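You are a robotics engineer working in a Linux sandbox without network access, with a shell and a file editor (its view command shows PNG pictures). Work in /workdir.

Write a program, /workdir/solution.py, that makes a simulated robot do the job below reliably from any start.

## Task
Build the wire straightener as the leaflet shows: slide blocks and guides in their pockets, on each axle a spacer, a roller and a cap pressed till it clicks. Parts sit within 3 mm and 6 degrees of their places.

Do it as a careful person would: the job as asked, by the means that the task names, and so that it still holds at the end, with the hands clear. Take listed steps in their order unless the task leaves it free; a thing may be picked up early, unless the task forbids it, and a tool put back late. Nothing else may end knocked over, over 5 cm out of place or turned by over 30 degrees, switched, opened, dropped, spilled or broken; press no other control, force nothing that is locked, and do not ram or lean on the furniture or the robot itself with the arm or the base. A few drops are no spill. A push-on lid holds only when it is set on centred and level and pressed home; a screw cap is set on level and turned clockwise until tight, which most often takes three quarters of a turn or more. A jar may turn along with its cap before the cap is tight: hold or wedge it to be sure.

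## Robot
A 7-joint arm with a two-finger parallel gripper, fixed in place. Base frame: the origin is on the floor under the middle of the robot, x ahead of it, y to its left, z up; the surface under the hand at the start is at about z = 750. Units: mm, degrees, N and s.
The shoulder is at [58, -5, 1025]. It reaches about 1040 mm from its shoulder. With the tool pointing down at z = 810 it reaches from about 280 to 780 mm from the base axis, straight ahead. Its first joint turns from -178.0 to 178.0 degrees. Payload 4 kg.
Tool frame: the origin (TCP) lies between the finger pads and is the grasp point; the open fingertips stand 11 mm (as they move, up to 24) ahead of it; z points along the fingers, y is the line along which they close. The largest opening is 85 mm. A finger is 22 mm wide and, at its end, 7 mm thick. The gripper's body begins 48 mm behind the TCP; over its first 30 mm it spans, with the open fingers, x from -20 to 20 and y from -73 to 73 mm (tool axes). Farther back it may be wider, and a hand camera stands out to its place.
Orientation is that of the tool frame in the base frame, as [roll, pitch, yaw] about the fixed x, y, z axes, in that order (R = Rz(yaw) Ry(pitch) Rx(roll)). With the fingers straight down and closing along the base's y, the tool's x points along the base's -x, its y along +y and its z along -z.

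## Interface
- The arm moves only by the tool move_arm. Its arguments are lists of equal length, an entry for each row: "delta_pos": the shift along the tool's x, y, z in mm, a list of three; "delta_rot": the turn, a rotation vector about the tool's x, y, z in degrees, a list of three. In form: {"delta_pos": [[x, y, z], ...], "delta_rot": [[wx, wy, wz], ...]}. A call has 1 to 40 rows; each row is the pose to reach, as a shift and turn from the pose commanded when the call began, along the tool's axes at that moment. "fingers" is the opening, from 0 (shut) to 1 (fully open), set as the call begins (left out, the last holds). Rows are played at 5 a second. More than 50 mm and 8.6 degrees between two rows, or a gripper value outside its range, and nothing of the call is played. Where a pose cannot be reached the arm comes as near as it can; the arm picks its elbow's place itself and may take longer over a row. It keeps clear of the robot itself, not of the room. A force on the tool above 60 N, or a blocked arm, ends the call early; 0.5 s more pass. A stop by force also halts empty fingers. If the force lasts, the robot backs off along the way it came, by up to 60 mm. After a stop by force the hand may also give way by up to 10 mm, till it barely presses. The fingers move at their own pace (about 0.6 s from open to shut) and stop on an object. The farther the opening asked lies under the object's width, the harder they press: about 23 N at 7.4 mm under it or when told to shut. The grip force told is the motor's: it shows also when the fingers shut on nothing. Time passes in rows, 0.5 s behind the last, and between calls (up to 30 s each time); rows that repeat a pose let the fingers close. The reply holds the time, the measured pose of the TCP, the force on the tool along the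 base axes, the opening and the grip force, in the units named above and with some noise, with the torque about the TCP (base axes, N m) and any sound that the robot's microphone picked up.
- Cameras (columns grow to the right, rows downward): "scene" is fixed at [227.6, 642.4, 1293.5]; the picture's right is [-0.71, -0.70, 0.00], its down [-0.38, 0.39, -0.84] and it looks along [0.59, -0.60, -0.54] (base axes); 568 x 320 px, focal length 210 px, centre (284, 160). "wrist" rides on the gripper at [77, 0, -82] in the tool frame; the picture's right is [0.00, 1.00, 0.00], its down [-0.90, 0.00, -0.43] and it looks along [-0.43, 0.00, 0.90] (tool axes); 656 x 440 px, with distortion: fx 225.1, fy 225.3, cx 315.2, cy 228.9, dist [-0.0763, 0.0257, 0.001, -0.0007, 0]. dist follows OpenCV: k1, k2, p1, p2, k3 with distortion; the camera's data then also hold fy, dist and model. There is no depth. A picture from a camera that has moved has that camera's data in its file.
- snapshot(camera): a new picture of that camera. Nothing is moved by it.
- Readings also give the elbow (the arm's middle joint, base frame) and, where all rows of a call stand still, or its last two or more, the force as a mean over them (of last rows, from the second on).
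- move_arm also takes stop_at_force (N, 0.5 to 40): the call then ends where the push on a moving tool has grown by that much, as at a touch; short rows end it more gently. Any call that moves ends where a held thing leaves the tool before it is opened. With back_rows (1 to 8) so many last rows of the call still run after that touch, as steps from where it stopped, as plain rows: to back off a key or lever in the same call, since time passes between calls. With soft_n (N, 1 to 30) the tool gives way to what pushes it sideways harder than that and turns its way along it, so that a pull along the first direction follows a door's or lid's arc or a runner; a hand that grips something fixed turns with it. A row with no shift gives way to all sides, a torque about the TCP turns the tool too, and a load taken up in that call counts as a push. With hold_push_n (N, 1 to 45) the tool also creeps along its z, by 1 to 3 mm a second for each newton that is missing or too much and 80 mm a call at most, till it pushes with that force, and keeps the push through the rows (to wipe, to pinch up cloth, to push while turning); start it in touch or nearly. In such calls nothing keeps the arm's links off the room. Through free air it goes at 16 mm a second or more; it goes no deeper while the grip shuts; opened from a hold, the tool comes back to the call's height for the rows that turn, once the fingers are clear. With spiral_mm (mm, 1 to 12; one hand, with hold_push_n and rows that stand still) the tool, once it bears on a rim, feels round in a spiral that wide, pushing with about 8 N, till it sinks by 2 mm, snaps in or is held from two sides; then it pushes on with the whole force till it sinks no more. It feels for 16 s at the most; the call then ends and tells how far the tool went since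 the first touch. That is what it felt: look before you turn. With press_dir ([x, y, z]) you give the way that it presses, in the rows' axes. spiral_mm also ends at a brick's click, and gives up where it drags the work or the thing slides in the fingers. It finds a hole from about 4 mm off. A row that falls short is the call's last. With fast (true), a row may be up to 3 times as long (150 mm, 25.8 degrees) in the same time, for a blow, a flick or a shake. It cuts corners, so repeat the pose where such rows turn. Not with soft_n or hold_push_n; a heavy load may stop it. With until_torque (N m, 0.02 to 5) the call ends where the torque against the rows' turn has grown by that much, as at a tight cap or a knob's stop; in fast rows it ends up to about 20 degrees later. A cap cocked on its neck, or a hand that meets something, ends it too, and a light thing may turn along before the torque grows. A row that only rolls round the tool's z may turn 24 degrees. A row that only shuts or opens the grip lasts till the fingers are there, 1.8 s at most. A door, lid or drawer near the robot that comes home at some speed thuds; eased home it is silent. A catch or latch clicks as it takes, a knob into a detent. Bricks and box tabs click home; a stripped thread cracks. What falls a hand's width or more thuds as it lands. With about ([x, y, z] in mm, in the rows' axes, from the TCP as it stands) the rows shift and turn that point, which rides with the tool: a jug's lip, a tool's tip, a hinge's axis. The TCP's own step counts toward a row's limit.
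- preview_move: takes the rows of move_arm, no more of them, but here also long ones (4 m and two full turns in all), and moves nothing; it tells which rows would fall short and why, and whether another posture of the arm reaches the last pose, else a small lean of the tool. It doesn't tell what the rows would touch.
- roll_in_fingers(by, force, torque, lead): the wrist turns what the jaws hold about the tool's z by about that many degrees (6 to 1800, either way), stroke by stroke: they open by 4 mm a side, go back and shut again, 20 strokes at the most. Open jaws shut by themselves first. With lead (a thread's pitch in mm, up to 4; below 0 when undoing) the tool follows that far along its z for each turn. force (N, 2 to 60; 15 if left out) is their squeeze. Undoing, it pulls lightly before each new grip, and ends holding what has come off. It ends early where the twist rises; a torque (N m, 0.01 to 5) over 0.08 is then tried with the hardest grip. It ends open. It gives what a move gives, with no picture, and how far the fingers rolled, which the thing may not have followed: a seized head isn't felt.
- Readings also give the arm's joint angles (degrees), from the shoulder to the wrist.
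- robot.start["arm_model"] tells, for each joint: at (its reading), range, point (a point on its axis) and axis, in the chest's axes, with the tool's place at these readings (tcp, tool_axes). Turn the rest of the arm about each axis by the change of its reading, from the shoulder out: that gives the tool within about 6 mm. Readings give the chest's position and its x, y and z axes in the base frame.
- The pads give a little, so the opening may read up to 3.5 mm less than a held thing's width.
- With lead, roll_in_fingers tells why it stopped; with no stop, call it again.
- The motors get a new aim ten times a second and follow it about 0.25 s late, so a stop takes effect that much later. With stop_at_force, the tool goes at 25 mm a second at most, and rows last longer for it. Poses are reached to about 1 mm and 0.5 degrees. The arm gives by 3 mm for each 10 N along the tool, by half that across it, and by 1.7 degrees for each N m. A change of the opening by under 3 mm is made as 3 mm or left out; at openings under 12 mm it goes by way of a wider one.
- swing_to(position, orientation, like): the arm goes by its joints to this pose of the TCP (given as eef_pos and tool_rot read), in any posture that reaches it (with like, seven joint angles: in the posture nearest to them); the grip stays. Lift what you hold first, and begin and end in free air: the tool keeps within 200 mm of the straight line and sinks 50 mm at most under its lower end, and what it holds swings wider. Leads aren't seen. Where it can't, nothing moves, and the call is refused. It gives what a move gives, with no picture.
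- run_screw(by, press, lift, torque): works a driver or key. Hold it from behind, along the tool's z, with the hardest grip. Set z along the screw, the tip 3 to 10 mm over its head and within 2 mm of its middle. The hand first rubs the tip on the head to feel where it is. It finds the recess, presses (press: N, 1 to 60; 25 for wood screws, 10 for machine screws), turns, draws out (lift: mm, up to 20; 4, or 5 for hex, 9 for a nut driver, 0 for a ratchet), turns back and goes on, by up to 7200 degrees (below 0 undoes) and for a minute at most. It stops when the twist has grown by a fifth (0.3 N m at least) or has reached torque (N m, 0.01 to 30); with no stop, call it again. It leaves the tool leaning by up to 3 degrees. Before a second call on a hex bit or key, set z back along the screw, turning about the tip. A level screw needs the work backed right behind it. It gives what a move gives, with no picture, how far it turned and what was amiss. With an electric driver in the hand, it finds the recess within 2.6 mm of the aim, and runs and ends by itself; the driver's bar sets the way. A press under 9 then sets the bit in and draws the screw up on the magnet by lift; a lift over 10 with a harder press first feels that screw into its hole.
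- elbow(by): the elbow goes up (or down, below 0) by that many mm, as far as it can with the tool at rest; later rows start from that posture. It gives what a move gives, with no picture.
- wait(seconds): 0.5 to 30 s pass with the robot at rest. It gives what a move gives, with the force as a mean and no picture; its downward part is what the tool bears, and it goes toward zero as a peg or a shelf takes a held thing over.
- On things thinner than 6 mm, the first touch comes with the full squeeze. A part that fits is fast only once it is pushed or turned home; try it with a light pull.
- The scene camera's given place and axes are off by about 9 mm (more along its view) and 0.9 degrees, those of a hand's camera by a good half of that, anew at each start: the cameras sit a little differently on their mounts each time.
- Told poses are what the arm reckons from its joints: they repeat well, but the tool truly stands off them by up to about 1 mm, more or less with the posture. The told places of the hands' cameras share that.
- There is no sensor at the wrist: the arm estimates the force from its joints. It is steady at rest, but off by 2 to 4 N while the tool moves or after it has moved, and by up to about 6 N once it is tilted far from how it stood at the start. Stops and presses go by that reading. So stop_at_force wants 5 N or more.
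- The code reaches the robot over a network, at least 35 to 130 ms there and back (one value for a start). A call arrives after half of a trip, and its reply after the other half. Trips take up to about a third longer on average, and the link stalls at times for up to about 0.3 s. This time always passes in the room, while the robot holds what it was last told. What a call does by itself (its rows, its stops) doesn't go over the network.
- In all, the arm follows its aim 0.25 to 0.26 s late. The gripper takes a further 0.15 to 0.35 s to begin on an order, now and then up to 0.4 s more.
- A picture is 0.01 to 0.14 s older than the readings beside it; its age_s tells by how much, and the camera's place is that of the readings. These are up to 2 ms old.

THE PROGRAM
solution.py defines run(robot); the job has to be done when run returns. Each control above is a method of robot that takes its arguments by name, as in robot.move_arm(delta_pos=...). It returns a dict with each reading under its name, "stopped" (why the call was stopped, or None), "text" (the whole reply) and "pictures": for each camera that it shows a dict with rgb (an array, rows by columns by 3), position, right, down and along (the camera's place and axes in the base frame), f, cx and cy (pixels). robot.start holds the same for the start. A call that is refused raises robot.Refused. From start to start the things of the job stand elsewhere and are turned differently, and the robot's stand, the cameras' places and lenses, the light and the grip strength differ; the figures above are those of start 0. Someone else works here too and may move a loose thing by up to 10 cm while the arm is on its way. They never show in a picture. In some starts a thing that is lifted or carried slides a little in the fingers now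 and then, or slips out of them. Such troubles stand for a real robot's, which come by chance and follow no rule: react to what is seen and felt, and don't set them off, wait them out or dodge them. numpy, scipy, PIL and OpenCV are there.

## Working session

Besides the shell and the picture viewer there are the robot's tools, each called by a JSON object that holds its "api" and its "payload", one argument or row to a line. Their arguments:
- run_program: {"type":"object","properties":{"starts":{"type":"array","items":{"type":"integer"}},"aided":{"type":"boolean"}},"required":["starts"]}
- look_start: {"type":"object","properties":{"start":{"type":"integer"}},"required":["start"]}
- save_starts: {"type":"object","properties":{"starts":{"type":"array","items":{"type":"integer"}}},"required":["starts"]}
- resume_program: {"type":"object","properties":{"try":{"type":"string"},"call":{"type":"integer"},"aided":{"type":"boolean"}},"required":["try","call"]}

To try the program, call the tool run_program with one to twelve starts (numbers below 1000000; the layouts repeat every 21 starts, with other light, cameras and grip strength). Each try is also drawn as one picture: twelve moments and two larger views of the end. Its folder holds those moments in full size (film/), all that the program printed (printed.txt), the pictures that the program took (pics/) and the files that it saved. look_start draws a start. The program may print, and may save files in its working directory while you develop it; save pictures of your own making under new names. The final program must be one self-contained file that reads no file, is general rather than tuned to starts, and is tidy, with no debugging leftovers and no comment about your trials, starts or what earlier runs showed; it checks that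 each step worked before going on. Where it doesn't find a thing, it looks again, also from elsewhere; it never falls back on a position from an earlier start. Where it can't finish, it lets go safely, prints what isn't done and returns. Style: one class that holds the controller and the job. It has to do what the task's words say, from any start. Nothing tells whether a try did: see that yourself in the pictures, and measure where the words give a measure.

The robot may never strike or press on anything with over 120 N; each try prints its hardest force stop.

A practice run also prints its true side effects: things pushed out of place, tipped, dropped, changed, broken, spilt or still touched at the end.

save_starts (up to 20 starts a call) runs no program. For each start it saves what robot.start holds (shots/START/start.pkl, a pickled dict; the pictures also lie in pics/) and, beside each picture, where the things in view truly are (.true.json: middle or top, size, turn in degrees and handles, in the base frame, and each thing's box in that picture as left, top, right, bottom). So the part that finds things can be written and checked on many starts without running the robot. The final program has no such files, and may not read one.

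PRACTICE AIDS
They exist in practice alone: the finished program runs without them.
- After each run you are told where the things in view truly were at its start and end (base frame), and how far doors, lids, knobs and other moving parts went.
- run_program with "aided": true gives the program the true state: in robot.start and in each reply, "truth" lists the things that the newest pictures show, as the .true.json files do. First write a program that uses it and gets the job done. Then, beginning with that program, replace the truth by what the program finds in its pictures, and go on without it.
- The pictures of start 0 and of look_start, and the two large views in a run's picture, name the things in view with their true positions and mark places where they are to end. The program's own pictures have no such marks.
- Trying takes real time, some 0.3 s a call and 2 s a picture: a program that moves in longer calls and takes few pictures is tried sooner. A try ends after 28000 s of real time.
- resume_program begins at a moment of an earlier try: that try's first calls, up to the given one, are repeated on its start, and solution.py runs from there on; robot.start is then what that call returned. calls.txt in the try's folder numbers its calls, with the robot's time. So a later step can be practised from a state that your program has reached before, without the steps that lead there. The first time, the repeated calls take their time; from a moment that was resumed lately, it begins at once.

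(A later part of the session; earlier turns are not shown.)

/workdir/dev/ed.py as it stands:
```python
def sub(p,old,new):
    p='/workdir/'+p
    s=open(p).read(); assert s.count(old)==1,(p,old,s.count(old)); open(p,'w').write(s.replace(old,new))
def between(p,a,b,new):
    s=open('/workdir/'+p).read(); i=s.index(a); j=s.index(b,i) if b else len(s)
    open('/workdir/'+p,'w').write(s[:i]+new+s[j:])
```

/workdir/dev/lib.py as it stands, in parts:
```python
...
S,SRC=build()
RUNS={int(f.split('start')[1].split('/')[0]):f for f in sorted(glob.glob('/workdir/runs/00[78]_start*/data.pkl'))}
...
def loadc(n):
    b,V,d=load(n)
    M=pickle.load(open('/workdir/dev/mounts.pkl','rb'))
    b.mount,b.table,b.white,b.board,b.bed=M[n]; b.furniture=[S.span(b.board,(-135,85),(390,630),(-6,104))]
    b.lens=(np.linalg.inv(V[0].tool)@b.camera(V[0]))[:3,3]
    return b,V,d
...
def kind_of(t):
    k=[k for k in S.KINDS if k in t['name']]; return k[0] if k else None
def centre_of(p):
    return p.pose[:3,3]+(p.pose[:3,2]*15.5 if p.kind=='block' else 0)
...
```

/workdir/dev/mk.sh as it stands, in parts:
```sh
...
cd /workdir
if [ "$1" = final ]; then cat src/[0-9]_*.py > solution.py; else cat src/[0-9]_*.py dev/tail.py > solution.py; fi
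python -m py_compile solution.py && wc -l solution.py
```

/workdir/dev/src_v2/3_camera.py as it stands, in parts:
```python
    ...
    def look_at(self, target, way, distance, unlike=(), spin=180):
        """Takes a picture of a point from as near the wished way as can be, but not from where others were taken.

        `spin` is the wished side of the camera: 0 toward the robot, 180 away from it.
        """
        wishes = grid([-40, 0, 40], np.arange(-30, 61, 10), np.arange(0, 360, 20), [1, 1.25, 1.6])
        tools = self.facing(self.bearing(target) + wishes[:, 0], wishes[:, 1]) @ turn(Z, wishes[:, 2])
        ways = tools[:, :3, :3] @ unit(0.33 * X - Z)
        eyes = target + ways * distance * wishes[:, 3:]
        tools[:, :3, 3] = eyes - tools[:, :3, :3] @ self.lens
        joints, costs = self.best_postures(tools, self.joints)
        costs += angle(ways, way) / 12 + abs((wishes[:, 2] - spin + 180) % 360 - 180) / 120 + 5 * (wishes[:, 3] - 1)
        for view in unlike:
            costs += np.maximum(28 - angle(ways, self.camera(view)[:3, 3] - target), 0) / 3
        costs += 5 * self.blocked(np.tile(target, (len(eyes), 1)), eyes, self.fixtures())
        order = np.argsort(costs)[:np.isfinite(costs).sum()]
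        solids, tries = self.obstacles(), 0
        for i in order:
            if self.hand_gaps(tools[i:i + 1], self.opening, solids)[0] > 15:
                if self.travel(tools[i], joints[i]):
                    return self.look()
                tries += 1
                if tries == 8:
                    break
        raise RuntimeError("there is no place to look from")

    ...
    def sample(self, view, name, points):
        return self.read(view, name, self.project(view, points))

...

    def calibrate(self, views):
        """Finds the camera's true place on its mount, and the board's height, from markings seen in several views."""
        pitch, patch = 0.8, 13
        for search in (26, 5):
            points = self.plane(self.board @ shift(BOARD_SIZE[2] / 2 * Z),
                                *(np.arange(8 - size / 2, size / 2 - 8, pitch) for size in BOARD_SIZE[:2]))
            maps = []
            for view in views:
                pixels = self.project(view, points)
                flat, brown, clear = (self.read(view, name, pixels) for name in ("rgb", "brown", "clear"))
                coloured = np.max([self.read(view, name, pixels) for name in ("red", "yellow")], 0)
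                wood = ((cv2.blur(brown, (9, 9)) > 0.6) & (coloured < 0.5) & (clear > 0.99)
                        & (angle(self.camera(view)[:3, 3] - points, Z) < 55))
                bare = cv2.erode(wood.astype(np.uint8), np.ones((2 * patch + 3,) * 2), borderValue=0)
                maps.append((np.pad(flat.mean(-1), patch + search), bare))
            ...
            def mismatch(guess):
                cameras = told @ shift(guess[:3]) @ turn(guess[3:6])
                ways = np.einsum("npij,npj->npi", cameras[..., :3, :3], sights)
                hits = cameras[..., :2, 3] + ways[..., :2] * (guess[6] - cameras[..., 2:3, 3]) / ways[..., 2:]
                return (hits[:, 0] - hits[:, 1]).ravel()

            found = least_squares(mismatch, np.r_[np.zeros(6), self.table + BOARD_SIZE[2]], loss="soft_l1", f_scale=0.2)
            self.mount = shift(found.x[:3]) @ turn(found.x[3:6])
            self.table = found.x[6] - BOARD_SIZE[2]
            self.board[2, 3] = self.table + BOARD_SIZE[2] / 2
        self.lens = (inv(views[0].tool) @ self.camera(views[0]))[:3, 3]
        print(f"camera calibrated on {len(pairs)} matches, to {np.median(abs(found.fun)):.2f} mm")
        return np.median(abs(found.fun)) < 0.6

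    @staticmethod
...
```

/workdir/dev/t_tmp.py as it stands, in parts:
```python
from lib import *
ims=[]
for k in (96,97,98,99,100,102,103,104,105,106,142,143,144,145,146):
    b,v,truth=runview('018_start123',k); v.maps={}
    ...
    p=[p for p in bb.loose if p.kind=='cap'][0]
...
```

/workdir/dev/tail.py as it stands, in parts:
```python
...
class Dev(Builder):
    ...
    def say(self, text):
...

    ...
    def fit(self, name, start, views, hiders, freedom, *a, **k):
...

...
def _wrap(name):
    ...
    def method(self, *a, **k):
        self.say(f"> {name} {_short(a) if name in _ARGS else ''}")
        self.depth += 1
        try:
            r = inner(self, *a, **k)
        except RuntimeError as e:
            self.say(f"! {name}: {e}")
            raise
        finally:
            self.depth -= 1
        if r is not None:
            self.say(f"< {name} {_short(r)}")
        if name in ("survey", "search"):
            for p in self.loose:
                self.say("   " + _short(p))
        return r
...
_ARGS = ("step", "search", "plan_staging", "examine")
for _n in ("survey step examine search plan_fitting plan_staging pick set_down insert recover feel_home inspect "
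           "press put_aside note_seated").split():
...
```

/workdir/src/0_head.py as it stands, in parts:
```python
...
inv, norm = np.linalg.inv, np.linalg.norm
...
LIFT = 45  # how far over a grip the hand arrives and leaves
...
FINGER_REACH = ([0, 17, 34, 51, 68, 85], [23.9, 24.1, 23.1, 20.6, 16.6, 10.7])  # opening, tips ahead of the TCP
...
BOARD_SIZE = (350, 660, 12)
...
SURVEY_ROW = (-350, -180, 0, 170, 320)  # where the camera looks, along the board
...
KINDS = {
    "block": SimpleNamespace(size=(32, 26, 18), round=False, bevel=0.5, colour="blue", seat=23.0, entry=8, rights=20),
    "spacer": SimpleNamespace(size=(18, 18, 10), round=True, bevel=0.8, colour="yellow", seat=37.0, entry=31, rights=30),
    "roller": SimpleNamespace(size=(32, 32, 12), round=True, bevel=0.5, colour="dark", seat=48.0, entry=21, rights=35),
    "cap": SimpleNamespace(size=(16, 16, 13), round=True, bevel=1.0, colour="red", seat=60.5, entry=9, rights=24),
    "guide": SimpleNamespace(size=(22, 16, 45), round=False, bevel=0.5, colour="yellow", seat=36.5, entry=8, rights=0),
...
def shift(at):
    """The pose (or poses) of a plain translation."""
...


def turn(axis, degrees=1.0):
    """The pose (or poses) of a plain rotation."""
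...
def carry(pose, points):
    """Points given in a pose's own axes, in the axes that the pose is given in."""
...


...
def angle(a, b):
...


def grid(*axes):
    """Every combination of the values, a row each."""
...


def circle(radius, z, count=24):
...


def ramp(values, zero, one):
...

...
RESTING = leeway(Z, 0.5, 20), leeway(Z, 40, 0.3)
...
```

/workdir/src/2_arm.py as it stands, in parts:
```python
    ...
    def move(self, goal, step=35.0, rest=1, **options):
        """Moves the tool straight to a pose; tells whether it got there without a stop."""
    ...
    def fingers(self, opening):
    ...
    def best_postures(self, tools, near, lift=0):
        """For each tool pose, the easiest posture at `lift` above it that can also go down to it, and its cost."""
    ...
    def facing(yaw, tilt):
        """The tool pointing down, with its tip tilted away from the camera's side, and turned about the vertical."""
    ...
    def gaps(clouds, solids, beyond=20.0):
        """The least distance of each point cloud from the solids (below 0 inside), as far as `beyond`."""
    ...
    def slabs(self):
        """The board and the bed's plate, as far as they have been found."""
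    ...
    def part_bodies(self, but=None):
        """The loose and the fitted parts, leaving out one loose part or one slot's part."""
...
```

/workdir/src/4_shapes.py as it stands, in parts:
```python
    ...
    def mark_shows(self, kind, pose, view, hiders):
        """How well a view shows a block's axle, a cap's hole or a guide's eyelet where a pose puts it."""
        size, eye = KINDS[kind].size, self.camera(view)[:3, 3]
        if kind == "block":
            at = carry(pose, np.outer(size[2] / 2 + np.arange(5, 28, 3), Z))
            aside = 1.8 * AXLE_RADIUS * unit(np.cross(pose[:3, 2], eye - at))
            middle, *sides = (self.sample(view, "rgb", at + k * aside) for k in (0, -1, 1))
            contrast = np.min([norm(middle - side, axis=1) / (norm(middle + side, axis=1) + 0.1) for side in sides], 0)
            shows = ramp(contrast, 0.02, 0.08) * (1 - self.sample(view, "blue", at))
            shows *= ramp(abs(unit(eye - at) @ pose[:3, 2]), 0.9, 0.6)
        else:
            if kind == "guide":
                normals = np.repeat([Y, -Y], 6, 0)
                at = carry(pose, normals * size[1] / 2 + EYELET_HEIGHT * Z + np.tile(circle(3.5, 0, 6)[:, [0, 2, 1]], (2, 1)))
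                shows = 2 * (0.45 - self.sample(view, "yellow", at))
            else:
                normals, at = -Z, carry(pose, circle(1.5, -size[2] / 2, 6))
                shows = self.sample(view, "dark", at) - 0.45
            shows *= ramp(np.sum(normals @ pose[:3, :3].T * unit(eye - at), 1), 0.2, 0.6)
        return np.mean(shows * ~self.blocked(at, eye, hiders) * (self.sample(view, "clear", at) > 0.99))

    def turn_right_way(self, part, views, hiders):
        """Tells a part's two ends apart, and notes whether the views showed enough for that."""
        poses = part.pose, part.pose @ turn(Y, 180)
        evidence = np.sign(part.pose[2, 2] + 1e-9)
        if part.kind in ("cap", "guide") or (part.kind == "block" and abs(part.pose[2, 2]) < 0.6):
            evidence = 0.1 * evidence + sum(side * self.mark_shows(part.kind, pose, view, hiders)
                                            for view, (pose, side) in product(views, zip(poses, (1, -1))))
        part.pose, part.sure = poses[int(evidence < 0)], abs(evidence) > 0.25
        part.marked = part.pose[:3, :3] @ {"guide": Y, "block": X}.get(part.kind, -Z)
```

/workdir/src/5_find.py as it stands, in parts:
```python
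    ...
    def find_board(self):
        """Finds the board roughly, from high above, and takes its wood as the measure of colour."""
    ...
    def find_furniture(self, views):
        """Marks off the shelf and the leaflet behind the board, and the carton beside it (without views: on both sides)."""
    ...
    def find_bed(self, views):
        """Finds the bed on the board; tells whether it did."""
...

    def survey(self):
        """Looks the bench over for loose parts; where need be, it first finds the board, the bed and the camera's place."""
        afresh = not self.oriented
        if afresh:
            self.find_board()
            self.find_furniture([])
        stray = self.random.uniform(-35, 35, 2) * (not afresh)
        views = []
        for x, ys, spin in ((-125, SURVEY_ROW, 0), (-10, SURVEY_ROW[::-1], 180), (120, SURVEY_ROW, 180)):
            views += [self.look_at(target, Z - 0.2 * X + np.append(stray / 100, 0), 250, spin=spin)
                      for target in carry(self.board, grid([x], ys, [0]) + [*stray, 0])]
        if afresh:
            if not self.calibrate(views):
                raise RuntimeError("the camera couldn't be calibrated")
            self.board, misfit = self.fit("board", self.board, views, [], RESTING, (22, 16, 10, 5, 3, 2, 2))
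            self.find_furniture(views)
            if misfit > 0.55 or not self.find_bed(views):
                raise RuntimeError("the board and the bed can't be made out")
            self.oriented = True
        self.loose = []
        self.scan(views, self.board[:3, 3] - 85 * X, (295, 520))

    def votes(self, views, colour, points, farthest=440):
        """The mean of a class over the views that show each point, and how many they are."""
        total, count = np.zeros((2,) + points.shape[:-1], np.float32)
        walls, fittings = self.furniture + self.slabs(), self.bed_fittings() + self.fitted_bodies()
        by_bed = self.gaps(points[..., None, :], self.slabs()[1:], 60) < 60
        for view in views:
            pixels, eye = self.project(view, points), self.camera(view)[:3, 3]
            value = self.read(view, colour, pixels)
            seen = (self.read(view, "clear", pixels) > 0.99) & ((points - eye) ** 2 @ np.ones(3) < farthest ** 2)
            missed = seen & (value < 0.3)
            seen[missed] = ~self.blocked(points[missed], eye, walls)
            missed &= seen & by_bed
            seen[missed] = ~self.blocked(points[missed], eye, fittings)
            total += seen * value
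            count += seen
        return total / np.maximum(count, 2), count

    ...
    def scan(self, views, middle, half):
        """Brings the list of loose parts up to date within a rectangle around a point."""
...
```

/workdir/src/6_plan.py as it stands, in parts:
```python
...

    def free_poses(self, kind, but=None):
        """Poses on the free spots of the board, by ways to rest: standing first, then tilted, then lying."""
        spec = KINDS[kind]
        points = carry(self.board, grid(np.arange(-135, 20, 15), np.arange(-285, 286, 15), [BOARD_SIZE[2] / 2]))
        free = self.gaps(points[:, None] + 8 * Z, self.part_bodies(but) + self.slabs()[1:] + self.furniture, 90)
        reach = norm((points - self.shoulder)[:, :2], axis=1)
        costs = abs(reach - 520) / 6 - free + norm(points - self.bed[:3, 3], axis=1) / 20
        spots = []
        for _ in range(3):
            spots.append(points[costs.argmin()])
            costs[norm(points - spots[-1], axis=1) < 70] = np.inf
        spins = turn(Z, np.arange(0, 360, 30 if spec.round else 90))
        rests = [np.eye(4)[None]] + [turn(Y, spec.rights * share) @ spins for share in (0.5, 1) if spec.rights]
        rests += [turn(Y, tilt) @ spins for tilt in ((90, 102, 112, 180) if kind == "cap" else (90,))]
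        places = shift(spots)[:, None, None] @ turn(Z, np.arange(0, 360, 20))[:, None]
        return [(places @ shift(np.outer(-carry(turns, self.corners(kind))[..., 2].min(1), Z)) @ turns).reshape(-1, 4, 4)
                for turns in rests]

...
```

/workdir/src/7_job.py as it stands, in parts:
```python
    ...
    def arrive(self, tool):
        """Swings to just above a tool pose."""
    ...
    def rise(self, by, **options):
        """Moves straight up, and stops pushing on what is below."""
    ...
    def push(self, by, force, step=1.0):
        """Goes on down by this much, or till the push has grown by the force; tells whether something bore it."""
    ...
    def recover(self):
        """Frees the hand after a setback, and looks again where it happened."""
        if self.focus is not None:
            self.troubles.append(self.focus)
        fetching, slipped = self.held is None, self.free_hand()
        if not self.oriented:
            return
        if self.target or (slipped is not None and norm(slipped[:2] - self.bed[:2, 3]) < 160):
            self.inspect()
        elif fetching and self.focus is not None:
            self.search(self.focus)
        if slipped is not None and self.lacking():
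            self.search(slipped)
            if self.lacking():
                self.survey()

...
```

View /tmp/a.png

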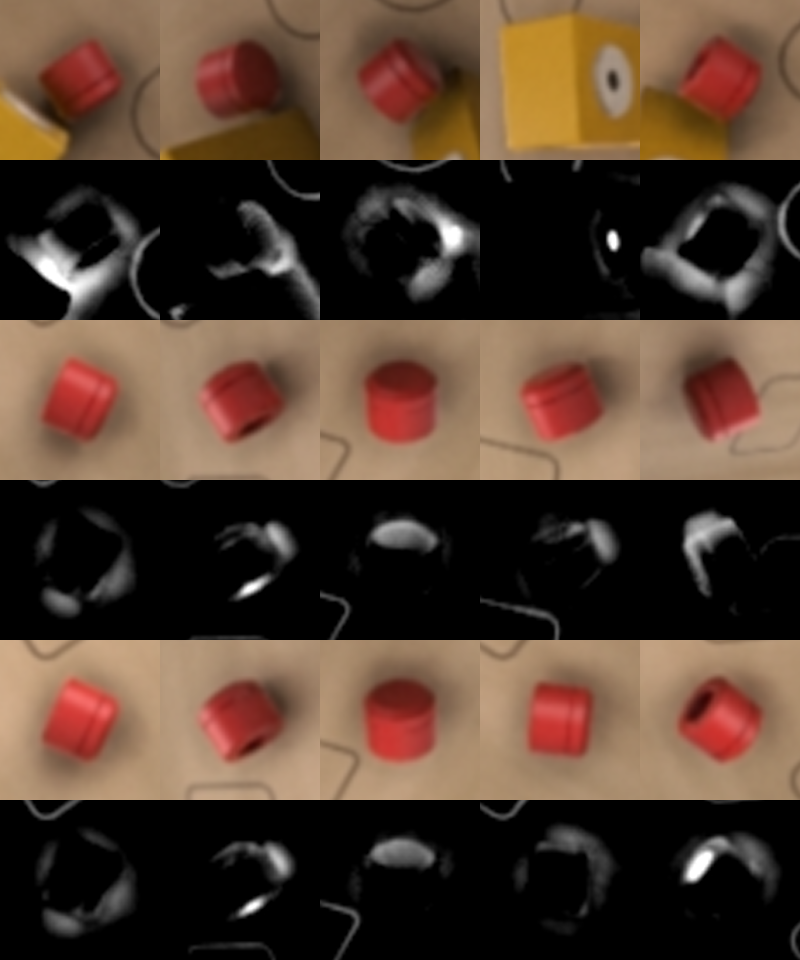

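```bash
cd /workdir/dev; export OMP_NUM_THREADS=1 OPENBLAS_NUM_THREADS=1; cat > e1.py <<'E'
from ed import *
sub('src/4_shapes.py','''                shows = self.sample(view, "dark", at) - 0.45
''','''                rim = self.sample(view, "rgb", carry(pose, circle(5.8, -size[2] / 2, 12))).max(-1)
                shows = 2 * ramp(self.sample(view, "rgb", at).max(-1) / (np.median(rim) + 0.01), 0.9, 0.7) - 1
''')
sub('src/4_shapes.py','''            evidence = 0.1 * evidence + sum(side * self.mark_shows(part.kind, pose, view, hiders)
                                            for view, (pose, side) in product(views, zip(poses, (1, -1))))
''','''            evidence = 0.1 * part.pose[2, 2] + sum(side * self.mark_shows(part.kind, pose, view, hiders)
                                                   for view, (pose, side) in product(views, zip(poses, (1, -1))))
''')
sub('src/3_camera.py','grid([-40, 0, 40], np.arange(-30, 61, 10)','grid(np.arange(-80, 81, 40), np.arange(-30, 61, 10)')
E
python e1.py; python t_tmp.py; cat t_scan.py; ls *.py
```

```text
96 [0.0, 0.0] -0.02
97 [0.0, -1.0] -0.64
98 [0.0, -0.08] -0.27
99 [0.0, 0.0] -0.06
100 [-0.0, 0.0] 0.25
102 [0.0, 0.0] 0.01
103 [0.0, 0.1] -0.28
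104 [-0.8, 0.0] 0.57
105 [0.0, 0.0] 0.21
106 [0.0, 0.0] 0.17
142 [0.0, 0.0] -0.02
143 [0.06, 0.0] 0.26
144 [0.0, -0.88] -0.58
145 [0.0, 0.0] -0.05
146 [0.44, 0.0] 0.41
import sys; sys.path.insert(0,'/workdir/dev')
from lib import *
import time
G={}
for n in ([int(a) for a in sys.argv[1:]] or sorted(RUNS)):
    b,V,d=loadc(n)
    sv=[v for v in V if v.tag=='survey']
    B=[t for t in d['truth'] if 'kit board' in t['name']][0]['centre']; off=b.board[:3,3]-B+[0,0,3]
    T=[t for t in d['truth'] if kind_of(t)]
    t0=time.time(); b.scan(sv,b.board[:3,3]+[-50,-30,0],(250,480)); t1=time.time()
    def report(parts,lim,pre):
        hit=set()
        for r in parts:
            dist,i=min((np.linalg.norm(err(r,t,off)[0]),i) for i,t in enumerate(T) if kind_of(t)==r.kind); e=err(r,T[i],off)
            if dist<12: hit.add(i)
            if dist>lim or abs(e[1])>lim*2.5 or abs(e[2])>lim*1.6: print(f"   {pre} {r.kind} {r.pose[:3,3].round()} t{T[i]['tilt']} e{e[0].round(1)} {e[1]:.0f} {e[2]:.0f} m{r.misfit:.2f} f{r.tilt} s{r.score:.2f}")
            elif pre=='close': G.setdefault(r.kind,[]).append((r.misfit,dist,abs(e[1]),abs(e[2])))
        return hit
    hit=report(b.loose,6,'survey')
    print(n,len(b.loose),'found',f'{t1-t0:.1f}s','MISSED',[(kind_of(t),t['centre'],t['tilt']) for i,t in enumerate(T) if i not in hit])
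    groups={}
    for v in V:
        if v.tag[0]=='close': groups.setdefault(v.tag,[]).append(v)
    for tag,vs in groups.items():
        c=np.array(tag[2]); b.scan(vs[:3],c,(50,50))
        near=[p for p in b.loose if np.linalg.norm(p.pose[:3,3]-c)<22]
        if not near: print('   lost',tag[1],c,len(vs))
        report(near,2,'close')
    print('   ',len(b.loose),f'{(time.time()-t1)/len(groups):.1f}s each')
for k,g in G.items(): print(k,len(g),np.percentile(g,[50,90,100],axis=0).T.round(2).tolist())
ba.py
bedm.py
bedm2.py
collect_tail.py
e1.py
ed.py
fing.py
geo.py
lib.py
mini.py
sheet.py
t_bed.py
t_board.py
t_cal.py
t_carton.py
t_cast.py
t_cover.py
t_ends.py
t_held.py
t_hyp.py
t_lean.py
t_lean2.py
t_one.py
t_plan.py
t_route.py
t_scan.py
t_show.py
t_slides.py
t_survey.py
t_tmp.py
tail.py
```

```bash
cd /workdir/dev; export OMP_NUM_THREADS=1 OPENBLAS_NUM_THREADS=1; cat > e1.py <<'E'
from ed import *
sub('src/3_camera.py','''    def calibrate(self, views):
        """Finds the camera's true place on its mount, and the board's height, from markings seen in several views."""
''','''    def calibrate(self, views, height_known):
        """Finds the camera's true place on its mount from markings on the board that show in several views.

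        The board's height, if it isn't known, comes out of this too, but only to a few mm.
        """
''')
sub('src/3_camera.py','''        for search in (26, 5):
            points''','''        for search in (26, 5):
            top = self.table + BOARD_SIZE[2]
            self.board[2, 3] = top - BOARD_SIZE[2] / 2
            points''')
between('src/3_camera.py','''                hits = cameras''','''        self.lens = (inv(views[0]''','''                drops = top + guess[6:].sum() - cameras[..., 2:3, 3]
                hits = cameras[..., :2, 3] + ways[..., :2] * drops / ways[..., 2:]
                return (hits[:, 0] - hits[:, 1]).ravel()

            found = least_squares(mismatch, np.zeros(6 if height_known else 7), loss="soft_l1", f_scale=0.2)
            self.mount = shift(found.x[:3]) @ turn(found.x[3:6])
            self.table += found.x[6:].sum()
        self.board[2, 3] = self.table + BOARD_SIZE[2] / 2
''')
sub('src/3_camera.py','''        print(f"camera calibrated on {len(pairs)} matches, to {np.median(abs(found.fun)):.2f} mm")
        return np.median(abs(found.fun)) < 0.6
''','''        return np.median(abs(found.fun)) < 0.9
''')
between('src/5_find.py','''    def survey(self):''','''    def votes(''','''    def survey_views(self, stray=(0.0, 0.0)):
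        """Pictures of the whole bench, in three rows."""
        return [self.look_at(target, Z - 0.2 * X + np.append(stray, 0) / 100, 250, spin=spin)
                for x, ys, spin in ((-125, SURVEY_ROW, 0), (-10, SURVEY_ROW[::-1], 180), (120, SURVEY_ROW, 180))
                for target in carry(self.board, grid([x], ys, [0]) + [*stray, 0])]

    def survey(self, views=None):
        """Finds all loose parts anew; in fresh pictures, from somewhat other places, if none are given."""
        views = views or self.survey_views(self.random.uniform(-35, 35, 2))
        self.loose = []
        self.scan(views, self.board[:3, 3] - 85 * X, (295, 520))

    def orient(self):
        """Finds the camera's place, the board, the bed and the parts: first by sight, then with the height as felt."""
        self.find_board()
        self.find_furniture([])
        views = self.survey_views()
        for height_known in (False, True):
            if height_known:
                self.table = self.feel_board() - BOARD_SIZE[2]
            if not self.calibrate(views, height_known):
                raise RuntimeError("the camera couldn't be calibrated")
            self.board, misfit = self.fit("board", self.board, views, [], RESTING, (22, 16, 10, 5, 3, 2, 2))
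            self.find_furniture(views)
            if misfit > 0.55 or not self.find_bed(views):
                raise RuntimeError("the board and the bed can't be made out")
            self.survey(views)
        self.oriented = True

    def feel_board(self):
        """The height of the board's top, from gentle touches on two free spots."""
        self.fingers(0)
        tip, heights = np.interp(0, *FINGER_REACH), []
        for spot in self.free_spots()[:2]:
            tools = shift(spot + tip * Z) @ self.facing(np.arange(0, 360, 30), 0)
            tool = tools[self.best_postures(tools, self.joints, LIFT)[1].argmin()]
            self.arrive(tool)
            if self.move(shift(12 * Z) @ tool, step=12, stop_at_force=10) and self.push(26, 8):
                heights.append(self.tool[2, 3] - tip)
            self.rise(LIFT, step=12)
        if len(heights) < 2 or np.ptp(heights) > 3:
            raise RuntimeError("the board's height couldn't be felt")
        return np.mean(heights)

''')
between('src/6_plan.py','''    def free_poses(''','''        spins = turn(Z, np.arange(0, 360, 30 if''','''    def free_spots(self, but=None):
        """Three spots on the board that are clear of everything and easy to reach."""
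        points = carry(self.board, grid(np.arange(-135, 20, 15), np.arange(-285, 286, 15), [BOARD_SIZE[2] / 2]))
        free = self.gaps(points[:, None] + 8 * Z, self.part_bodies(but) + self.slabs()[1:] + self.furniture, 90)
        reach = norm((points - self.shoulder)[:, :2], axis=1)
        costs = abs(reach - 520) / 6 - free + norm(points - self.bed[:3, 3], axis=1) / 20
        spots = []
        for _ in range(3):
            spots.append(points[costs.argmin()])
            costs[norm(points - spots[-1], axis=1) < 70] = np.inf
        return spots

    def free_poses(self, kind, but=None):
        """Poses on the free spots of the board, by ways to rest: standing first, then tilted, then lying."""
        spec = KINDS[kind]
''')
sub('src/6_plan.py','places = shift(spots)[','places = shift(self.free_spots(but))[')
sub('src/7_job.py','''        if not self.oriented:
            self.survey()
''','''        if not self.oriented:
            self.orient()
''')
sub('dev/tail.py','"survey step examine','"orient feel_board survey step examine')
sub('dev/tail.py','''        if name in ("survey", "search"):''','''        if name == "survey":
            self.say(f"table {self.table:.1f} mount {self.mount[:3, 3]}")
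        if name in ("survey", "search"):''')
E
python e1.py; ./mk.sh; python t_scan.py 2>&1 | grep -v "each$" | cut -c1-170 | tail -60
```

```text
1597 solution.py
1 19 found 10.4s MISSED []
2 19 found 9.0s MISSED []
3 19 found 14.6s MISSED []
5 19 found 11.2s MISSED []
6 19 found 10.7s MISSED []
7 19 found 10.2s MISSED []
   close spacer [ 729. -259.  758.] t90 e[-0.2  0.5 -1.5] -71 0 m0.25 f28 s-0.04
8 19 found 10.1s MISSED [('block', [640.0, 222.0, 786.0], 0)]
   lost blue slide block [677. 298. 786.] 3
10 19 found 11.1s MISSED []
11 19 found 9.8s MISSED []
12 19 found 10.9s MISSED []
13 19 found 9.3s MISSED []
14 19 found 8.6s MISSED []
15 19 found 10.4s MISSED []
17 19 found 8.3s MISSED []
roller 22 [[0.25, 0.41, 0.48], [0.49, 1.27, 1.93], [0.04, 0.94, 2.53], [0.0, 0.0, 0.0]]
spacer 12 [[0.13, 0.19, 0.21], [0.3, 0.74, 1.1], [0.01, 0.01, 0.94], [0.0, 0.0, 0.0]]
cap 17 [[0.06, 0.11, 0.16], [0.55, 1.0, 1.08], [0.01, 0.02, 0.02], [0.0, 0.0, 0.0]]
guide 5 [[0.11, 0.22, 0.25], [0.73, 1.34, 1.55], [0.07, 0.11, 0.13], [0.06, 0.19, 0.2]]
block 7 [[0.2, 0.29, 0.37], [0.65, 1.39, 1.91], [0.02, 1.02, 2.07], [0.0, 0.47, 0.63]]
```

```bash
cd /workdir/dev; export OMP_NUM_THREADS=1 OPENBLAS_NUM_THREADS=1; cat > t_sign.py <<'E'
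from lib import *
tot=uns=0
for n in sorted(RUNS):
    b,V,d=loadc(n)
    sv=[v for v in V if v.tag=='survey']
    T=[t for t in d['truth'] if kind_of(t)]
    b.survey(sv)
    for p in b.loose:
        if p.kind in('cap','guide','block'):
            t=min([t for t in T if kind_of(t)==p.kind],key=lambda t:S.norm(t['centre']-centre_of(p)))
            tilt=S.angle(p.pose[:3,2],S.Z); tot+=1; uns+=not p.sure
            if abs(tilt-t['tilt'])>20 or not p.sure: print(n,p.kind,p.pose[:3,3].round(),round(tilt),t['tilt'],p.sure)
print(tot,uns)
E
python t_sign.py
```

```text
6 cap [502. 271. 758.] 90 90 False
7 guide [497.  81. 785.] 0 0 False
14 guide [538. 373. 785.] 0 0 False
17 cap [431. 200. 758.] 90 90 False
126 4
```

{"api": "run_program", "payload": {
  "starts": [124,123,6,17,107,112],
  "aided": true
}}

```text
start 124: the program ran to its end; ended at 802 s after 380 calls; force stops 0; side effects: none; picture: runs/019_start124/film.png
truly, at the start (base frame, mm): blue slide block middle [638.0, 383.0, 786.0], turned -8.0 degrees; blue slide block middle [530.0, 177.0, 786.0], turned 76.0 degrees; yellow wire guide middle [503.0, 248.0, 784.0], turned -172.0 degrees; yellow wire guide middle [493.0, -89.0, 784.0], turned -133.0 degrees; brass spacer middle [547.0, -74.0, 767.0], turned 148.0 degrees; grooved steel roller middle [639.0, 229.0, 768.0], turned -100.0 degrees; brass spacer middle [676.0, -117.0, 767.0], turned 162.0 degrees; grooved steel roller middle [782.0, 315.0, 768.0], turned -81.0 degrees; brass spacer middle [530.0, 92.0, 767.0], turned 54.0 degrees; grooved steel roller middle [454.0, 224.0, 765.0], turned 15.0 degrees; brass spacer middle [688.0, -224.0, 755.0], turned 99.0 degrees; grooved steel roller middle [770.0, 522.0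, 756.0], turned 131.0 degrees; brass spacer middle [648.0, -48.0, 767.0], turned 37.0 degrees; grooved steel roller middle [709.0, 313.0, 768.0], turned -170.0 degrees; red axle cap middle [772.0, -108.0, 768.0], turned -177.0 degrees; red axle cap middle [606.0, -190.0, 768.0], turned -6.0 degrees
truly, at the end (base frame, mm): blue slide block middle [721.0, 97.0, 800.0], turned -90.0 degrees; blue slide block middle [721.0, 163.0, 800.0], turned 90.0 degrees; yellow wire guide middle [503.0, 248.0, 784.0], turned -172.0 degrees; yellow wire guide middle [493.0, -89.0, 784.0], turned -133.0 degrees; grooved steel roller middle [750.0, 196.0, 810.0], turned -96.0 degrees; grooved steel roller middle [750.0, 64.0, 810.0], turned -106.0 degrees; grooved steel roller middle [721.0, 164.0, 810.0], turned -172.0 degrees; grooved steel roller middle [770.0, 522.0, 756.0], turned 131.0 degrees; grooved steel roller middle [750.0, 130.0, 810.0], turned -162.0 degrees; carton of handles middle [610.0, 640.0, 805.0], turned -90.0 degrees; straightener leaflet middle [925.0, 270.0, 883.0], turned -90.0 degrees; straightener bed middle [735.0, 130.0, 793.0], turned -90.0 degrees; straightener kit board middle [635.0, 130.0, 759.0], turned -90.0 degrees
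setback: there is no way to fetch the roller
setback: there is no way to fetch the roller
setback: there is no way to fetch the roller
setback: there is no way to fetch the roller
setback: there is no way to fetch the roller
setback: there is no way to fetch the roller
setback: there is no way to fetch the roller
setback: there is no way to fetch the roller
setback: there is no way to fetch the roller
setback: there is no way to fetch the roller
setback: there is no way to fetch the roller
setback: there is no way to fetch the roller
not done: the roller at [-14.0, -33.0], the cap at [14.0, 66.0], the cap at [14.0, 0.0], the cap at [14.0, -66.0], the cap at [-14.0, 33.0], the cap at [-14.0, -33.0], the guide at [0.0, 112.0], the guide at [0.0, -112.0]
sim 802s calls 380 pics 114 real 809s

start 123: the program ran to its end; ended at 852 s after 486 calls; force stops 0; side effects: none; picture: runs/019_start123/film.png
truly, at the start (base frame, mm): blue slide block middle [560.0, 177.0, 786.0], turned -26.0 degrees; blue slide block middle [551.0, 234.0, 786.0], turned 162.0 degrees; yellow wire guide middle [672.0, 103.0, 784.0], turned -170.0 degrees; yellow wire guide middle [667.0, -43.0, 784.0], turned -83.0 degrees; brass spacer middle [746.0, 110.0, 767.0], turned 158.0 degrees; grooved steel roller middle [786.0, 554.0, 768.0], turned -96.0 degrees; grooved steel roller middle [590.0, 409.0, 768.0], turned -1.0 degrees; brass spacer middle [500.0, 344.0, 767.0], turned -68.0 degrees; grooved steel roller middle [571.0, 536.0, 768.0], turned -68.0 degrees; brass spacer middle [502.0, 200.0, 767.0], turned -177.0 degrees; grooved steel roller middle [500.0, 244.0, 768.0], turned 93.0 degrees; brass spacer middle [525.0, 13.0, 767.0], turned 180.0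 degrees; grooved steel roller middle [537.0, 619.0, 763.0], turned -107.0 degrees; red axle cap middle [513.0, -84.0, 756.0], turned -15.0 degrees; red axle cap middle [664.0, -134.0, 756.0], turned 62.0 degrees; red axle cap middle [520.0, 58.0, 768.0], turned -96.0 degrees
truly, at the end (base frame, mm): blue slide block middle [721.0, 247.0, 800.0], turned -90.0 degrees; blue slide block middle [721.0, 314.0, 800.0], turned 90.0 degrees; yellow wire guide middle [735.0, 168.0, 798.0], turned -91.0 degrees; yellow wire guide middle [735.0, 393.0, 798.0], turned -90.0 degrees; grooved steel roller middle [721.0, 314.0, 810.0], turned 58.0 degrees; grooved steel roller middle [750.0, 280.0, 810.0], turned -36.0 degrees; grooved steel roller middle [750.0, 214.0, 810.0], turned -124.0 degrees; grooved steel roller middle [750.0, 346.0, 810.0], turned 68.0 degrees; grooved steel roller middle [721.0, 247.0, 810.0], turned -46.0 degrees; red axle cap middle [721.0, 314.0, 823.0], turned 118.0 degrees; red axle cap middle [750.0, 280.0, 823.0], turned -28.0 degrees; red axle cap middle [721.0, 247.0, 823.0], turned 70.0 degrees; red axle cap middle [750.0, 346.0, 823.0], turned 14.0 degrees; straightener bed middle [735.0, 280.0, 793.0], turned -90.0 degrees; straightener kit board middle [635.0, 280.0, 759.0], turned -90.0 degrees; straightener leaflet middle [971.0, 434.0, 883.0], turned -90.0 degrees
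setback: there is no way there
the straightener is built
sim 852s calls 485 pics 98 real 857s

start 6: the program ran to its end; ended at 929 s after 508 calls; force stops 0; side effects: none; picture: runs/019_start6/film.png
truly, at the start (base frame, mm): blue slide block middle [618.0, 232.0, 786.0], turned 59.0 degrees; blue slide block middle [549.0, 363.0, 786.0], turned -170.0 degrees; yellow wire guide middle [771.0, -23.0, 784.0], turned -62.0 degrees; yellow wire guide middle [611.0, 277.0, 784.0], turned 144.0 degrees; brass spacer middle [580.0, 170.0, 767.0], turned 124.0 degrees; grooved steel roller middle [665.0, 374.0, 768.0], turned -12.0 degrees; brass spacer middle [748.0, 32.0, 767.0], turned 134.0 degrees; grooved steel roller middle [711.0, 576.0, 762.0], turned -144.0 degrees; brass spacer middle [576.0, -13.0, 767.0], turned 62.0 degrees; grooved steel roller middle [537.0, 436.0, 768.0], turned -40.0 degrees; brass spacer middle [737.0, -154.0, 755.0], turned 59.0 degrees; grooved steel roller middle [569.0, 532.0, 768.0], turned 1.0 degrees; brass spacer middle [544.0, 110.0, 767.0], turned 178.0 degrees; grooved steel roller middle [723.0, 419.0, 768.0], turned -147.0 degrees; red axle cap middle [501.0, 273.0, 758.0], turned 93.0 degrees; red axle cap middle [610.0, 61.0, 768.0], turned 24.0 degrees
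truly, at the end (base frame, mm): blue slide block middle [771.0, 198.0, 800.0], turned 90.0 degrees; blue slide block middle [771.0, 263.0, 800.0], turned 90.0 degrees; yellow wire guide middle [786.0, 119.0, 798.0], turned -90.0 degrees; yellow wire guide middle [786.0, 342.0, 798.0], turned 90.0 degrees; grooved steel roller middle [800.0, 164.0, 810.0], turned -38.0 degrees; grooved steel roller middle [772.0, 198.0, 810.0], turned -31.0 degrees; grooved steel roller middle [800.0, 297.0, 810.0], turned -67.0 degrees; grooved steel roller middle [800.0, 230.0, 810.0], turned -51.0 degrees; grooved steel roller middle [772.0, 264.0, 810.0], turned 178.0 degrees; red axle cap middle [771.0, 198.0, 823.0], turned -123.0 degrees; red axle cap middle [800.0, 296.0, 823.0], turned 3.0 degrees; red axle cap middle [800.0, 230.0, 823.0], turned -23.0 degrees; red axle cap middle [800.0, 164.0, 823.0], turned 1.0 degrees; red axle cap middle [771.0, 263.0, 823.0], turned -30.0 degrees; straightener bed middle [786.0, 230.0, 793.0], turned -90.0 degrees; straightener kit board middle [685.0, 230.0, 759.0], turned -90.0 degrees
setback: the block isn't where it was
the straightener is built
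sim 929s calls 508 pics 108 real 969s

start 17: the program ran to its end; ended at 891 s after 503 calls; force stops 0; side effects: none; picture: runs/019_start17/film.png
truly, at the start (base frame, mm): blue slide block middle [711.0, 582.0, 779.0], turned 21.0 degrees; blue slide block middle [574.0, 443.0, 786.0], turned 56.0 degrees; yellow wire guide middle [589.0, 155.0, 784.0], turned -36.0 degrees; yellow wire guide middle [630.0, -119.0, 772.0], turned -70.0 degrees; brass spacer middle [617.0, -39.0, 767.0], turned 103.0 degrees; grooved steel roller middle [499.0, 484.0, 768.0], turned 47.0 degrees; grooved steel roller middle [511.0, 545.0, 768.0], turned -99.0 degrees; brass spacer middle [673.0, -95.0, 767.0], turned -21.0 degrees; grooved steel roller middle [475.0, 408.0, 768.0], turned 134.0 degrees; brass spacer middle [512.0, 119.0, 767.0], turned -141.0 degrees; grooved steel roller middle [543.0, 306.0, 768.0], turned 47.0 degrees; brass spacer middle [689.0, -55.0, 767.0], turned -136.0 degrees; grooved steel roller middle [764.0, 468.0, 768.0], turned -47.0 degrees; red axle cap middle [431.0, 201.0, 758.0], turned -135.0 degrees; red axle cap middle [689.0, 21.0, 768.0], turned 90.0 degrees; red axle cap middle [653.0, 354.0, 768.0], turned -138.0 degrees
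truly, at the end (base frame, mm): blue slide block middle [721.0, 197.0, 800.0], turned 90.0 degrees; blue slide block middle [721.0, 263.0, 800.0], turned 90.0 degrees; yellow wire guide middle [736.0, 343.0, 798.0], turned -90.0 degrees; yellow wire guide middle [736.0, 119.0, 798.0], turned -90.0 degrees; grooved steel roller middle [750.0, 164.0, 810.0], turned -3.0 degrees; grooved steel roller middle [722.0, 264.0, 810.0], turned -84.0 degrees; grooved steel roller middle [750.0, 296.0, 810.0], turned 97.0 degrees; grooved steel roller middle [750.0, 230.0, 810.0], turned 44.0 degrees; grooved steel roller middle [722.0, 197.0, 810.0], turned 11.0 degrees; red axle cap middle [721.0, 263.0, 823.0], turned 22.0 degrees; red axle cap middle [721.0, 197.0, 823.0], turned -111.0 degrees; red axle cap middle [750.0, 230.0, 823.0], turned 123.0 degrees; red axle cap middle [750.0, 164.0, 823.0], turned -158.0 degrees; red axle cap middle [750.0, 296.0, 823.0], turned -48.0 degrees; straightener bed middle [736.0, 230.0, 793.0], turned -90.0 degrees; straightener kit board middle [635.0, 230.0, 759.0], turned -90.0 degrees
the straightener is built
sim 891s calls 503 pics 102 real 904s

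start 107: the program ran to its end; ended at 934 s after 528 calls; force stops 0; side effects: none; picture: runs/019_start107/film.png
truly, at the start (base frame, mm): blue slide block middle [553.0, 351.0, 786.0], turned 95.0 degrees; blue slide block middle [547.0, 114.0, 786.0], turned 171.0 degrees; yellow wire guide middle [592.0, -162.0, 761.0], turned 88.0 degrees; yellow wire guide middle [651.0, 272.0, 784.0], turned 125.0 degrees; brass spacer middle [710.0, 13.0, 767.0], turned 176.0 degrees; grooved steel roller middle [550.0, 420.0, 768.0], turned 124.0 degrees; brass spacer middle [461.0, 13.0, 767.0], turned 96.0 degrees; brass spacer middle [463.0, 188.0, 767.0], turned 93.0 degrees; grooved steel roller middle [548.0, 491.0, 768.0], turned 104.0 degrees; brass spacer middle [809.0, -204.0, 755.0], turned 79.0 degrees; grooved steel roller middle [472.0, 233.0, 768.0], turned -110.0 degrees; brass spacer middle [501.0, -96.0, 767.0], turned 15.0 degrees; grooved steel roller middle [492.0, 377.0, 768.0], turned 86.0 degrees; red axle cap middle [623.0, -237.0, 756.0], turned -74.0 degrees; red axle cap middle [605.0, 275.0, 768.0], turned 1.0 degrees; red axle cap middle [481.0, 124.0, 768.0], turned -49.0 degrees
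truly, at the end (base frame, mm): blue slide block middle [721.0, 213.0, 800.0], turned 90.0 degrees; blue slide block middle [721.0, 147.0, 800.0], turned 90.0 degrees; yellow wire guide middle [736.0, 68.0, 798.0], turned 90.0 degrees; yellow wire guide middle [736.0, 292.0, 798.0], turned 90.0 degrees; grooved steel roller middle [722.0, 214.0, 810.0], turned 156.0 degrees; grooved steel roller middle [722.0, 148.0, 810.0], turned -61.0 degrees; grooved steel roller middle [750.0, 114.0, 810.0], turned 54.0 degrees; grooved steel roller middle [750.0, 246.0, 810.0], turned -73.0 degrees; grooved steel roller middle [750.0, 180.0, 810.0], turned 50.0 degrees; red axle cap middle [721.0, 213.0, 823.0], turned -20.0 degrees; red axle cap middle [721.0, 147.0, 823.0], turned -55.0 degrees; red axle cap middle [750.0, 114.0, 823.0], turned -13.0 degrees; red axle cap middle [750.0, 180.0, 823.0], turned -96.0 degrees; red axle cap middle [750.0, 246.0, 823.0], turned -162.0 degrees; straightener bed middle [735.0, 180.0, 793.0], turned -90.0 degrees; straightener kit board middle [635.0, 180.0, 759.0], turned -90.0 degrees
setback: the cap isn't where it was
the straightener is built
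sim 934s calls 528 pics 106 real 959s

start 112: the program ran to its end; ended at 1132 s after 576 calls; force stops 0; side effects: none; picture: runs/019_start112/film.png
truly, at the start (base frame, mm): blue slide block middle [550.0, 347.0, 786.0], turned -71.0 degrees; blue slide block middle [538.0, 202.0, 786.0], turned -24.0 degrees; yellow wire guide middle [498.0, 80.0, 784.0], turned -174.0 degrees; yellow wire guide middle [691.0, -267.0, 772.0], turned -4.0 degrees; brass spacer middle [482.0, -130.0, 767.0], turned -140.0 degrees; grooved steel roller middle [645.0, 225.0, 768.0], turned 177.0 degrees; brass spacer middle [730.0, -260.0, 759.0], turned 176.0 degrees; grooved steel roller middle [653.0, 297.0, 768.0], turned 39.0 degrees; brass spacer middle [604.0, -292.0, 755.0], turned 156.0 degrees; grooved steel roller middle [468.0, 147.0, 768.0], turned -38.0 degrees; brass spacer middle [819.0, -26.0, 759.0], turned 79.0 degrees; grooved steel roller middle [571.0, 267.0, 768.0], turned 11.0 degrees; brass spacer middle [547.0, 24.0, 767.0], turned 132.0 degrees; grooved steel roller middle [570.0, 147.0, 768.0], turned 180.0 degrees; red axle cap middle [605.0, -70.0, 768.0], turned -56.0 degrees; red axle cap middle [462.0, -2.0, 768.0], turned 127.0 degrees
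truly, at the end (base frame, mm): blue slide block middle [721.0, 47.0, 800.0], turned -90.0 degrees; blue slide block middle [721.0, 113.0, 800.0], turned -90.0 degrees; yellow wire guide middle [736.0, 192.0, 798.0], turned 90.0 degrees; yellow wire guide middle [735.0, -32.0, 798.0], turned 90.0 degrees; grooved steel roller middle [750.0, 14.0, 810.0], turned 176.0 degrees; grooved steel roller middle [721.0, 48.0, 810.0], turned 103.0 degrees; grooved steel roller middle [750.0, 146.0, 810.0], turned -93.0 degrees; grooved steel roller middle [722.0, 114.0, 810.0], turned 83.0 degrees; grooved steel roller middle [750.0, 80.0, 810.0], turned 137.0 degrees; red axle cap middle [750.0, 14.0, 823.0], turned -53.0 degrees; red axle cap middle [750.0, 146.0, 823.0], turned 90.0 degrees; red axle cap middle [750.0, 80.0, 823.0], turned 117.0 degrees; red axle cap middle [721.0, 113.0, 823.0], turned -150.0 degrees; red axle cap middle [721.0, 47.0, 823.0], turned -108.0 degrees; straightener bed middle [735.0, 80.0, 793.0], turned -90.0 degrees; straightener kit board middle [635.0, 80.0, 759.0], turned -90.0 degrees
setback: the fingers met something over the spacer
setback: the fingers met something over the spacer
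setback: the fingers met something over the spacer
the straightener is built
sim 1132s calls 576 pics 127 real 1075s
```

```bash
cd /workdir; for r in runs/019*; do echo $r $(grep "table " $r/log.txt | sed 's/.*table/table/' | head -2) miss $(grep -c "feel_home False" $r/log.txt) press $(grep -c "> press" $r/log.txt) snap $(grep -c snap $r/log.txt) sd $(grep -c "> set_down" $r/log.txt);  done; grep -n -B9 "! pick: the fingers met" runs/019_start112/log.txt | grep -v "fingers':\|> p\|> step" | sed 's/score=[-0-9.]* //; s/  */ /g' | cut -c1-260; grep -B8 -m1 "no way there" runs/019_start123/log.txt | sed 's/  */ /g' | cut -c1-260;  grep -B5 -m2 "no way to fetch" runs/019_start124/log.txt | sed 's/  */ /g' | cut -c1-200
```

```text
runs/019_start107 table 751.1 mount [-1.2 -1.2 -4.6] table 749.2 mount [-1.4 -1.4 -2.7] miss 0 press 0 snap 5 sd 3
runs/019_start112 table 750.6 mount [-0.9 5.3 -1.5] table 750.2 mount [-1. 5.2 -1.1] miss 0 press 0 snap 5 sd 2
runs/019_start123 table 748.2 mount [-2. -1.3 -1.3] table 750.0 mount [-2. -1.2 -3.2] miss 0 press 0 snap 5 sd 3
runs/019_start124 table 752.2 mount [ 2.4 -2.1 -0.6] table 749.9 mount [ 2.3 -2.4 1.7] miss 0 press 0 snap 0 sd 0
runs/019_start17 table 749.5 mount [ 1.3 -0.3 -1.3] table 749.9 mount [ 1.3 -0.3 -1.7] miss 1 press 0 snap 5 sd 2
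runs/019_start6 table 751.6 mount [ 0.7 -0.1 6.5] table 749.9 mount [ 0.6 -0.2 8.2] miss 0 press 0 snap 5 sd 2
238- 366.4 r409 #192 p44 > examine [{kind=spacer pose=<[817. -25.9 759.8] z[77 0 64] yaw82> tilt=48 examined=False misfit=0.29 sure=True}]
239- 399.1 r436 #208 p48 < examine {kind=spacer pose=<[817.7 -26.4 759.8] z[71 -4 70] yaw97> tilt=48 examined=True misfit=0.23 sure=True}
242- 399.1 r437 #208 p48 < plan_staging {start=<[817.7 -26.4 759.8] z[71 -4 70] yaw90> goal=<[499.5 349.9 768.6] z[ 20 -17 97] yaw50> tool=<[-16.3 0. 16.3] z[ 87 0 -50] yaw90> width=18.00 extras=[14, 14]}
245- 411.5 r447 #212 p49 fit spacer n1 d[0.3 0.3 0. ] r[-0. -0. 0.] m0.19
246- #213 move_arm [ 4.4 1.5 23.5] {'stop_at_force': 10} -> [818.2 -30. 826.3] F[-5.5 -0.3 0.3] w32.0 stopped in row 2: the force on the tool changed by as much as was aske 
247: 412.9 r448 #213 p49 ! pick: the fingers met something over the spacer
--
266- 429.1 r463 #221 p52 > examine [{kind=spacer pose=<[817.9 -27.3 755.6] z[ 0 0 100] yaw94> tilt=0 examined=False misfit=0.28 sure=False}]
267- 457.2 r479 #231 p55 < examine {kind=spacer pose=<[817.6 -26.6 759.9] z[71 -2 70] yaw93> tilt=48 examined=True misfit=0.22 sure=True}
270- 457.2 r481 #231 p55 < plan_staging {start=<[817.6 -26.6 759.9] z[71 -2 70] yaw93> goal=<[499.5 349.9 768.6] z[ 20 -17 97] yaw50> tool=<[-16.3 0. 16.3] z[ 87 0 -50] yaw90> width=18.00 extras=[14, 14]}
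273- 469.9 r486 #235 p56 fit spacer n1 d[ 0.1 0.8 -0. ] r[-0. -0. 0.5] m0.14
274- #236 move_arm [ 4.7 0.3 23.2] {'stop_at_force': 10} -> [817.6 -30.2 823.2] F[-0.5 0.1 -0.6] w32.0 stopped in row 2: the force on the tool changed by as much as was aske 
275: 471.4 r487 #236 p56 ! pick: the fingers met something over the spacer
--
294- 487.8 r499 #244 p59 > examine [{kind=spacer pose=<[818.1 -26.8 755.5] z[ 0 0 100] yaw105> tilt=0 examined=False misfit=0.30 sure=False}]
295- 517.2 r518 #254 p62 < examine {kind=spacer pose=<[817.7 -26.5 760. ] z[71 -6 70] yaw105> tilt=48 examined=True misfit=0.22 sure=True}
298- 517.2 r520 #254 p62 < plan_staging {start=<[817.7 -26.5 760. ] z[71 -6 70] yaw91> goal=<[499.5 349.9 768.6] z[ 20 -17 97] yaw50> tool=<[-16.3 0. 16.3] z[ 87 0 -50] yaw90> width=18.00 extras=[14, 14]}
301- 530.5 r527 #258 p63 fit spacer n1 d[ 0.2 0.6 -0. ] r[-0. -0. 0.9] m0.19
302- #259 move_arm [ 5.6 -1.4 24.1] {'stop_at_force': 10} -> [817.4 -27.7 822.5] F[-4.7 1.6 -0.4] w32.0 stopped in row 2: the force on the tool changed by as much as was aske 
303: 532.0 r527 #259 p63 ! pick: the fingers met something over the spacer
 508.2 r524 #288 p62 > pick 
 #289 move_arm [0. 0. 0.] {'fingers': 0.5411764705882353} -> [520.7 591. 843.6] F[0.7 0. 0. ] w45.5 
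 522.6 r531 #292 p63 fit roller n1 d[-0.2 0.7 -0.1] r[-0.1 0. -1.5] m0.34
 #293 move_arm [ 4.2 3.4 24.4] {'stop_at_force': 10} -> [535.5 621. 805.7] F[-0.2 0.6 0.4] w45.5 
 #294 move_arm [ 2.8 2.9 19.3] {'stop_at_force': 8} -> [536.4 621.6 785.9] F[ 0.2 -1.1 1.5] w45.5 
 #295 move_arm [0. 0. 0.] {'fingers': 0.0} -> [536.1 622.1 785.9] F[ 1.3 -0.5 1.3] w31.9 
 #296 move_arm [ -7.8 -7. -43.4] {} -> [536.6 622.4 830.7] F[0.9 0.6 0.6] w31.9 
 529.6 r537 #296 p63 > set_down 
 531.0 r539 #297 p63 ! set_down: there is no way there
 395.8 r449 #223 p50 fit bed n1 d[ 0.5 -0.1 -0.2] r[ 0. 0.1 -0.3] m0.12
 395.8 r449 #223 p50 fit roller n1 d[0.1 0.5 0. ] r[-0. 0. 0.2] m0.15
 395.8 r449 #223 p50 > step [{kind=roller at=[ 14. -66.] filled=False tries=0 misses=0 presses=0}]
 395.8 r449 #223 p50 > plan_fitting 
 395.8 r449 #223 p50 > plan_staging [{kind=roller pose=<[769.6 521.4 755.9] z[ 0 0 100] yaw89> score=0.19 tilt=0 examined=False misfit=0.17 sure=True}]
 395.8 r455 #223 p50 ! step: there is no way to fetch the roller
--
 497.3 r542 #274 p62 > step [{kind=roller at=[-14. -33.] filled=False tries=0 misses=0 presses=0}]
 497.3 r542 #274 p62 > examine [{kind=roller pose=<[769.5 520.9 756. ] z[ 0 0 100] yaw95> score=0.20 tilt=0 examined=False misfit=0.15 sure=True}]
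 508.1 r551 #279 p64 < examine {kind=roller pose=<[769.3 521.1 755.8] z[ 0 0 100] yaw88> score=0.27 tilt=0 examined=True misfit=0.13 sure=True}
 508.1 r551 #279 p64 > plan_fitting 
 508.1 r551 #279 p64 > plan_staging [{kind=roller pose=<[769.3 521.1 755.8] z[ 0 0 100] yaw88> score=0.27 tilt=0 examined=True misfit=0.13 sure=True}]
 508.1 r557 #279 p64 ! step: there is no way to fetch the roller
```

```bash
cd /workdir; python -c "
import cv2
im=cv2.imread('runs/019_start123/film.png'); cv2.imwrite('/tmp/a.png',im[600:,640:])"
```

```text
(no output)
```

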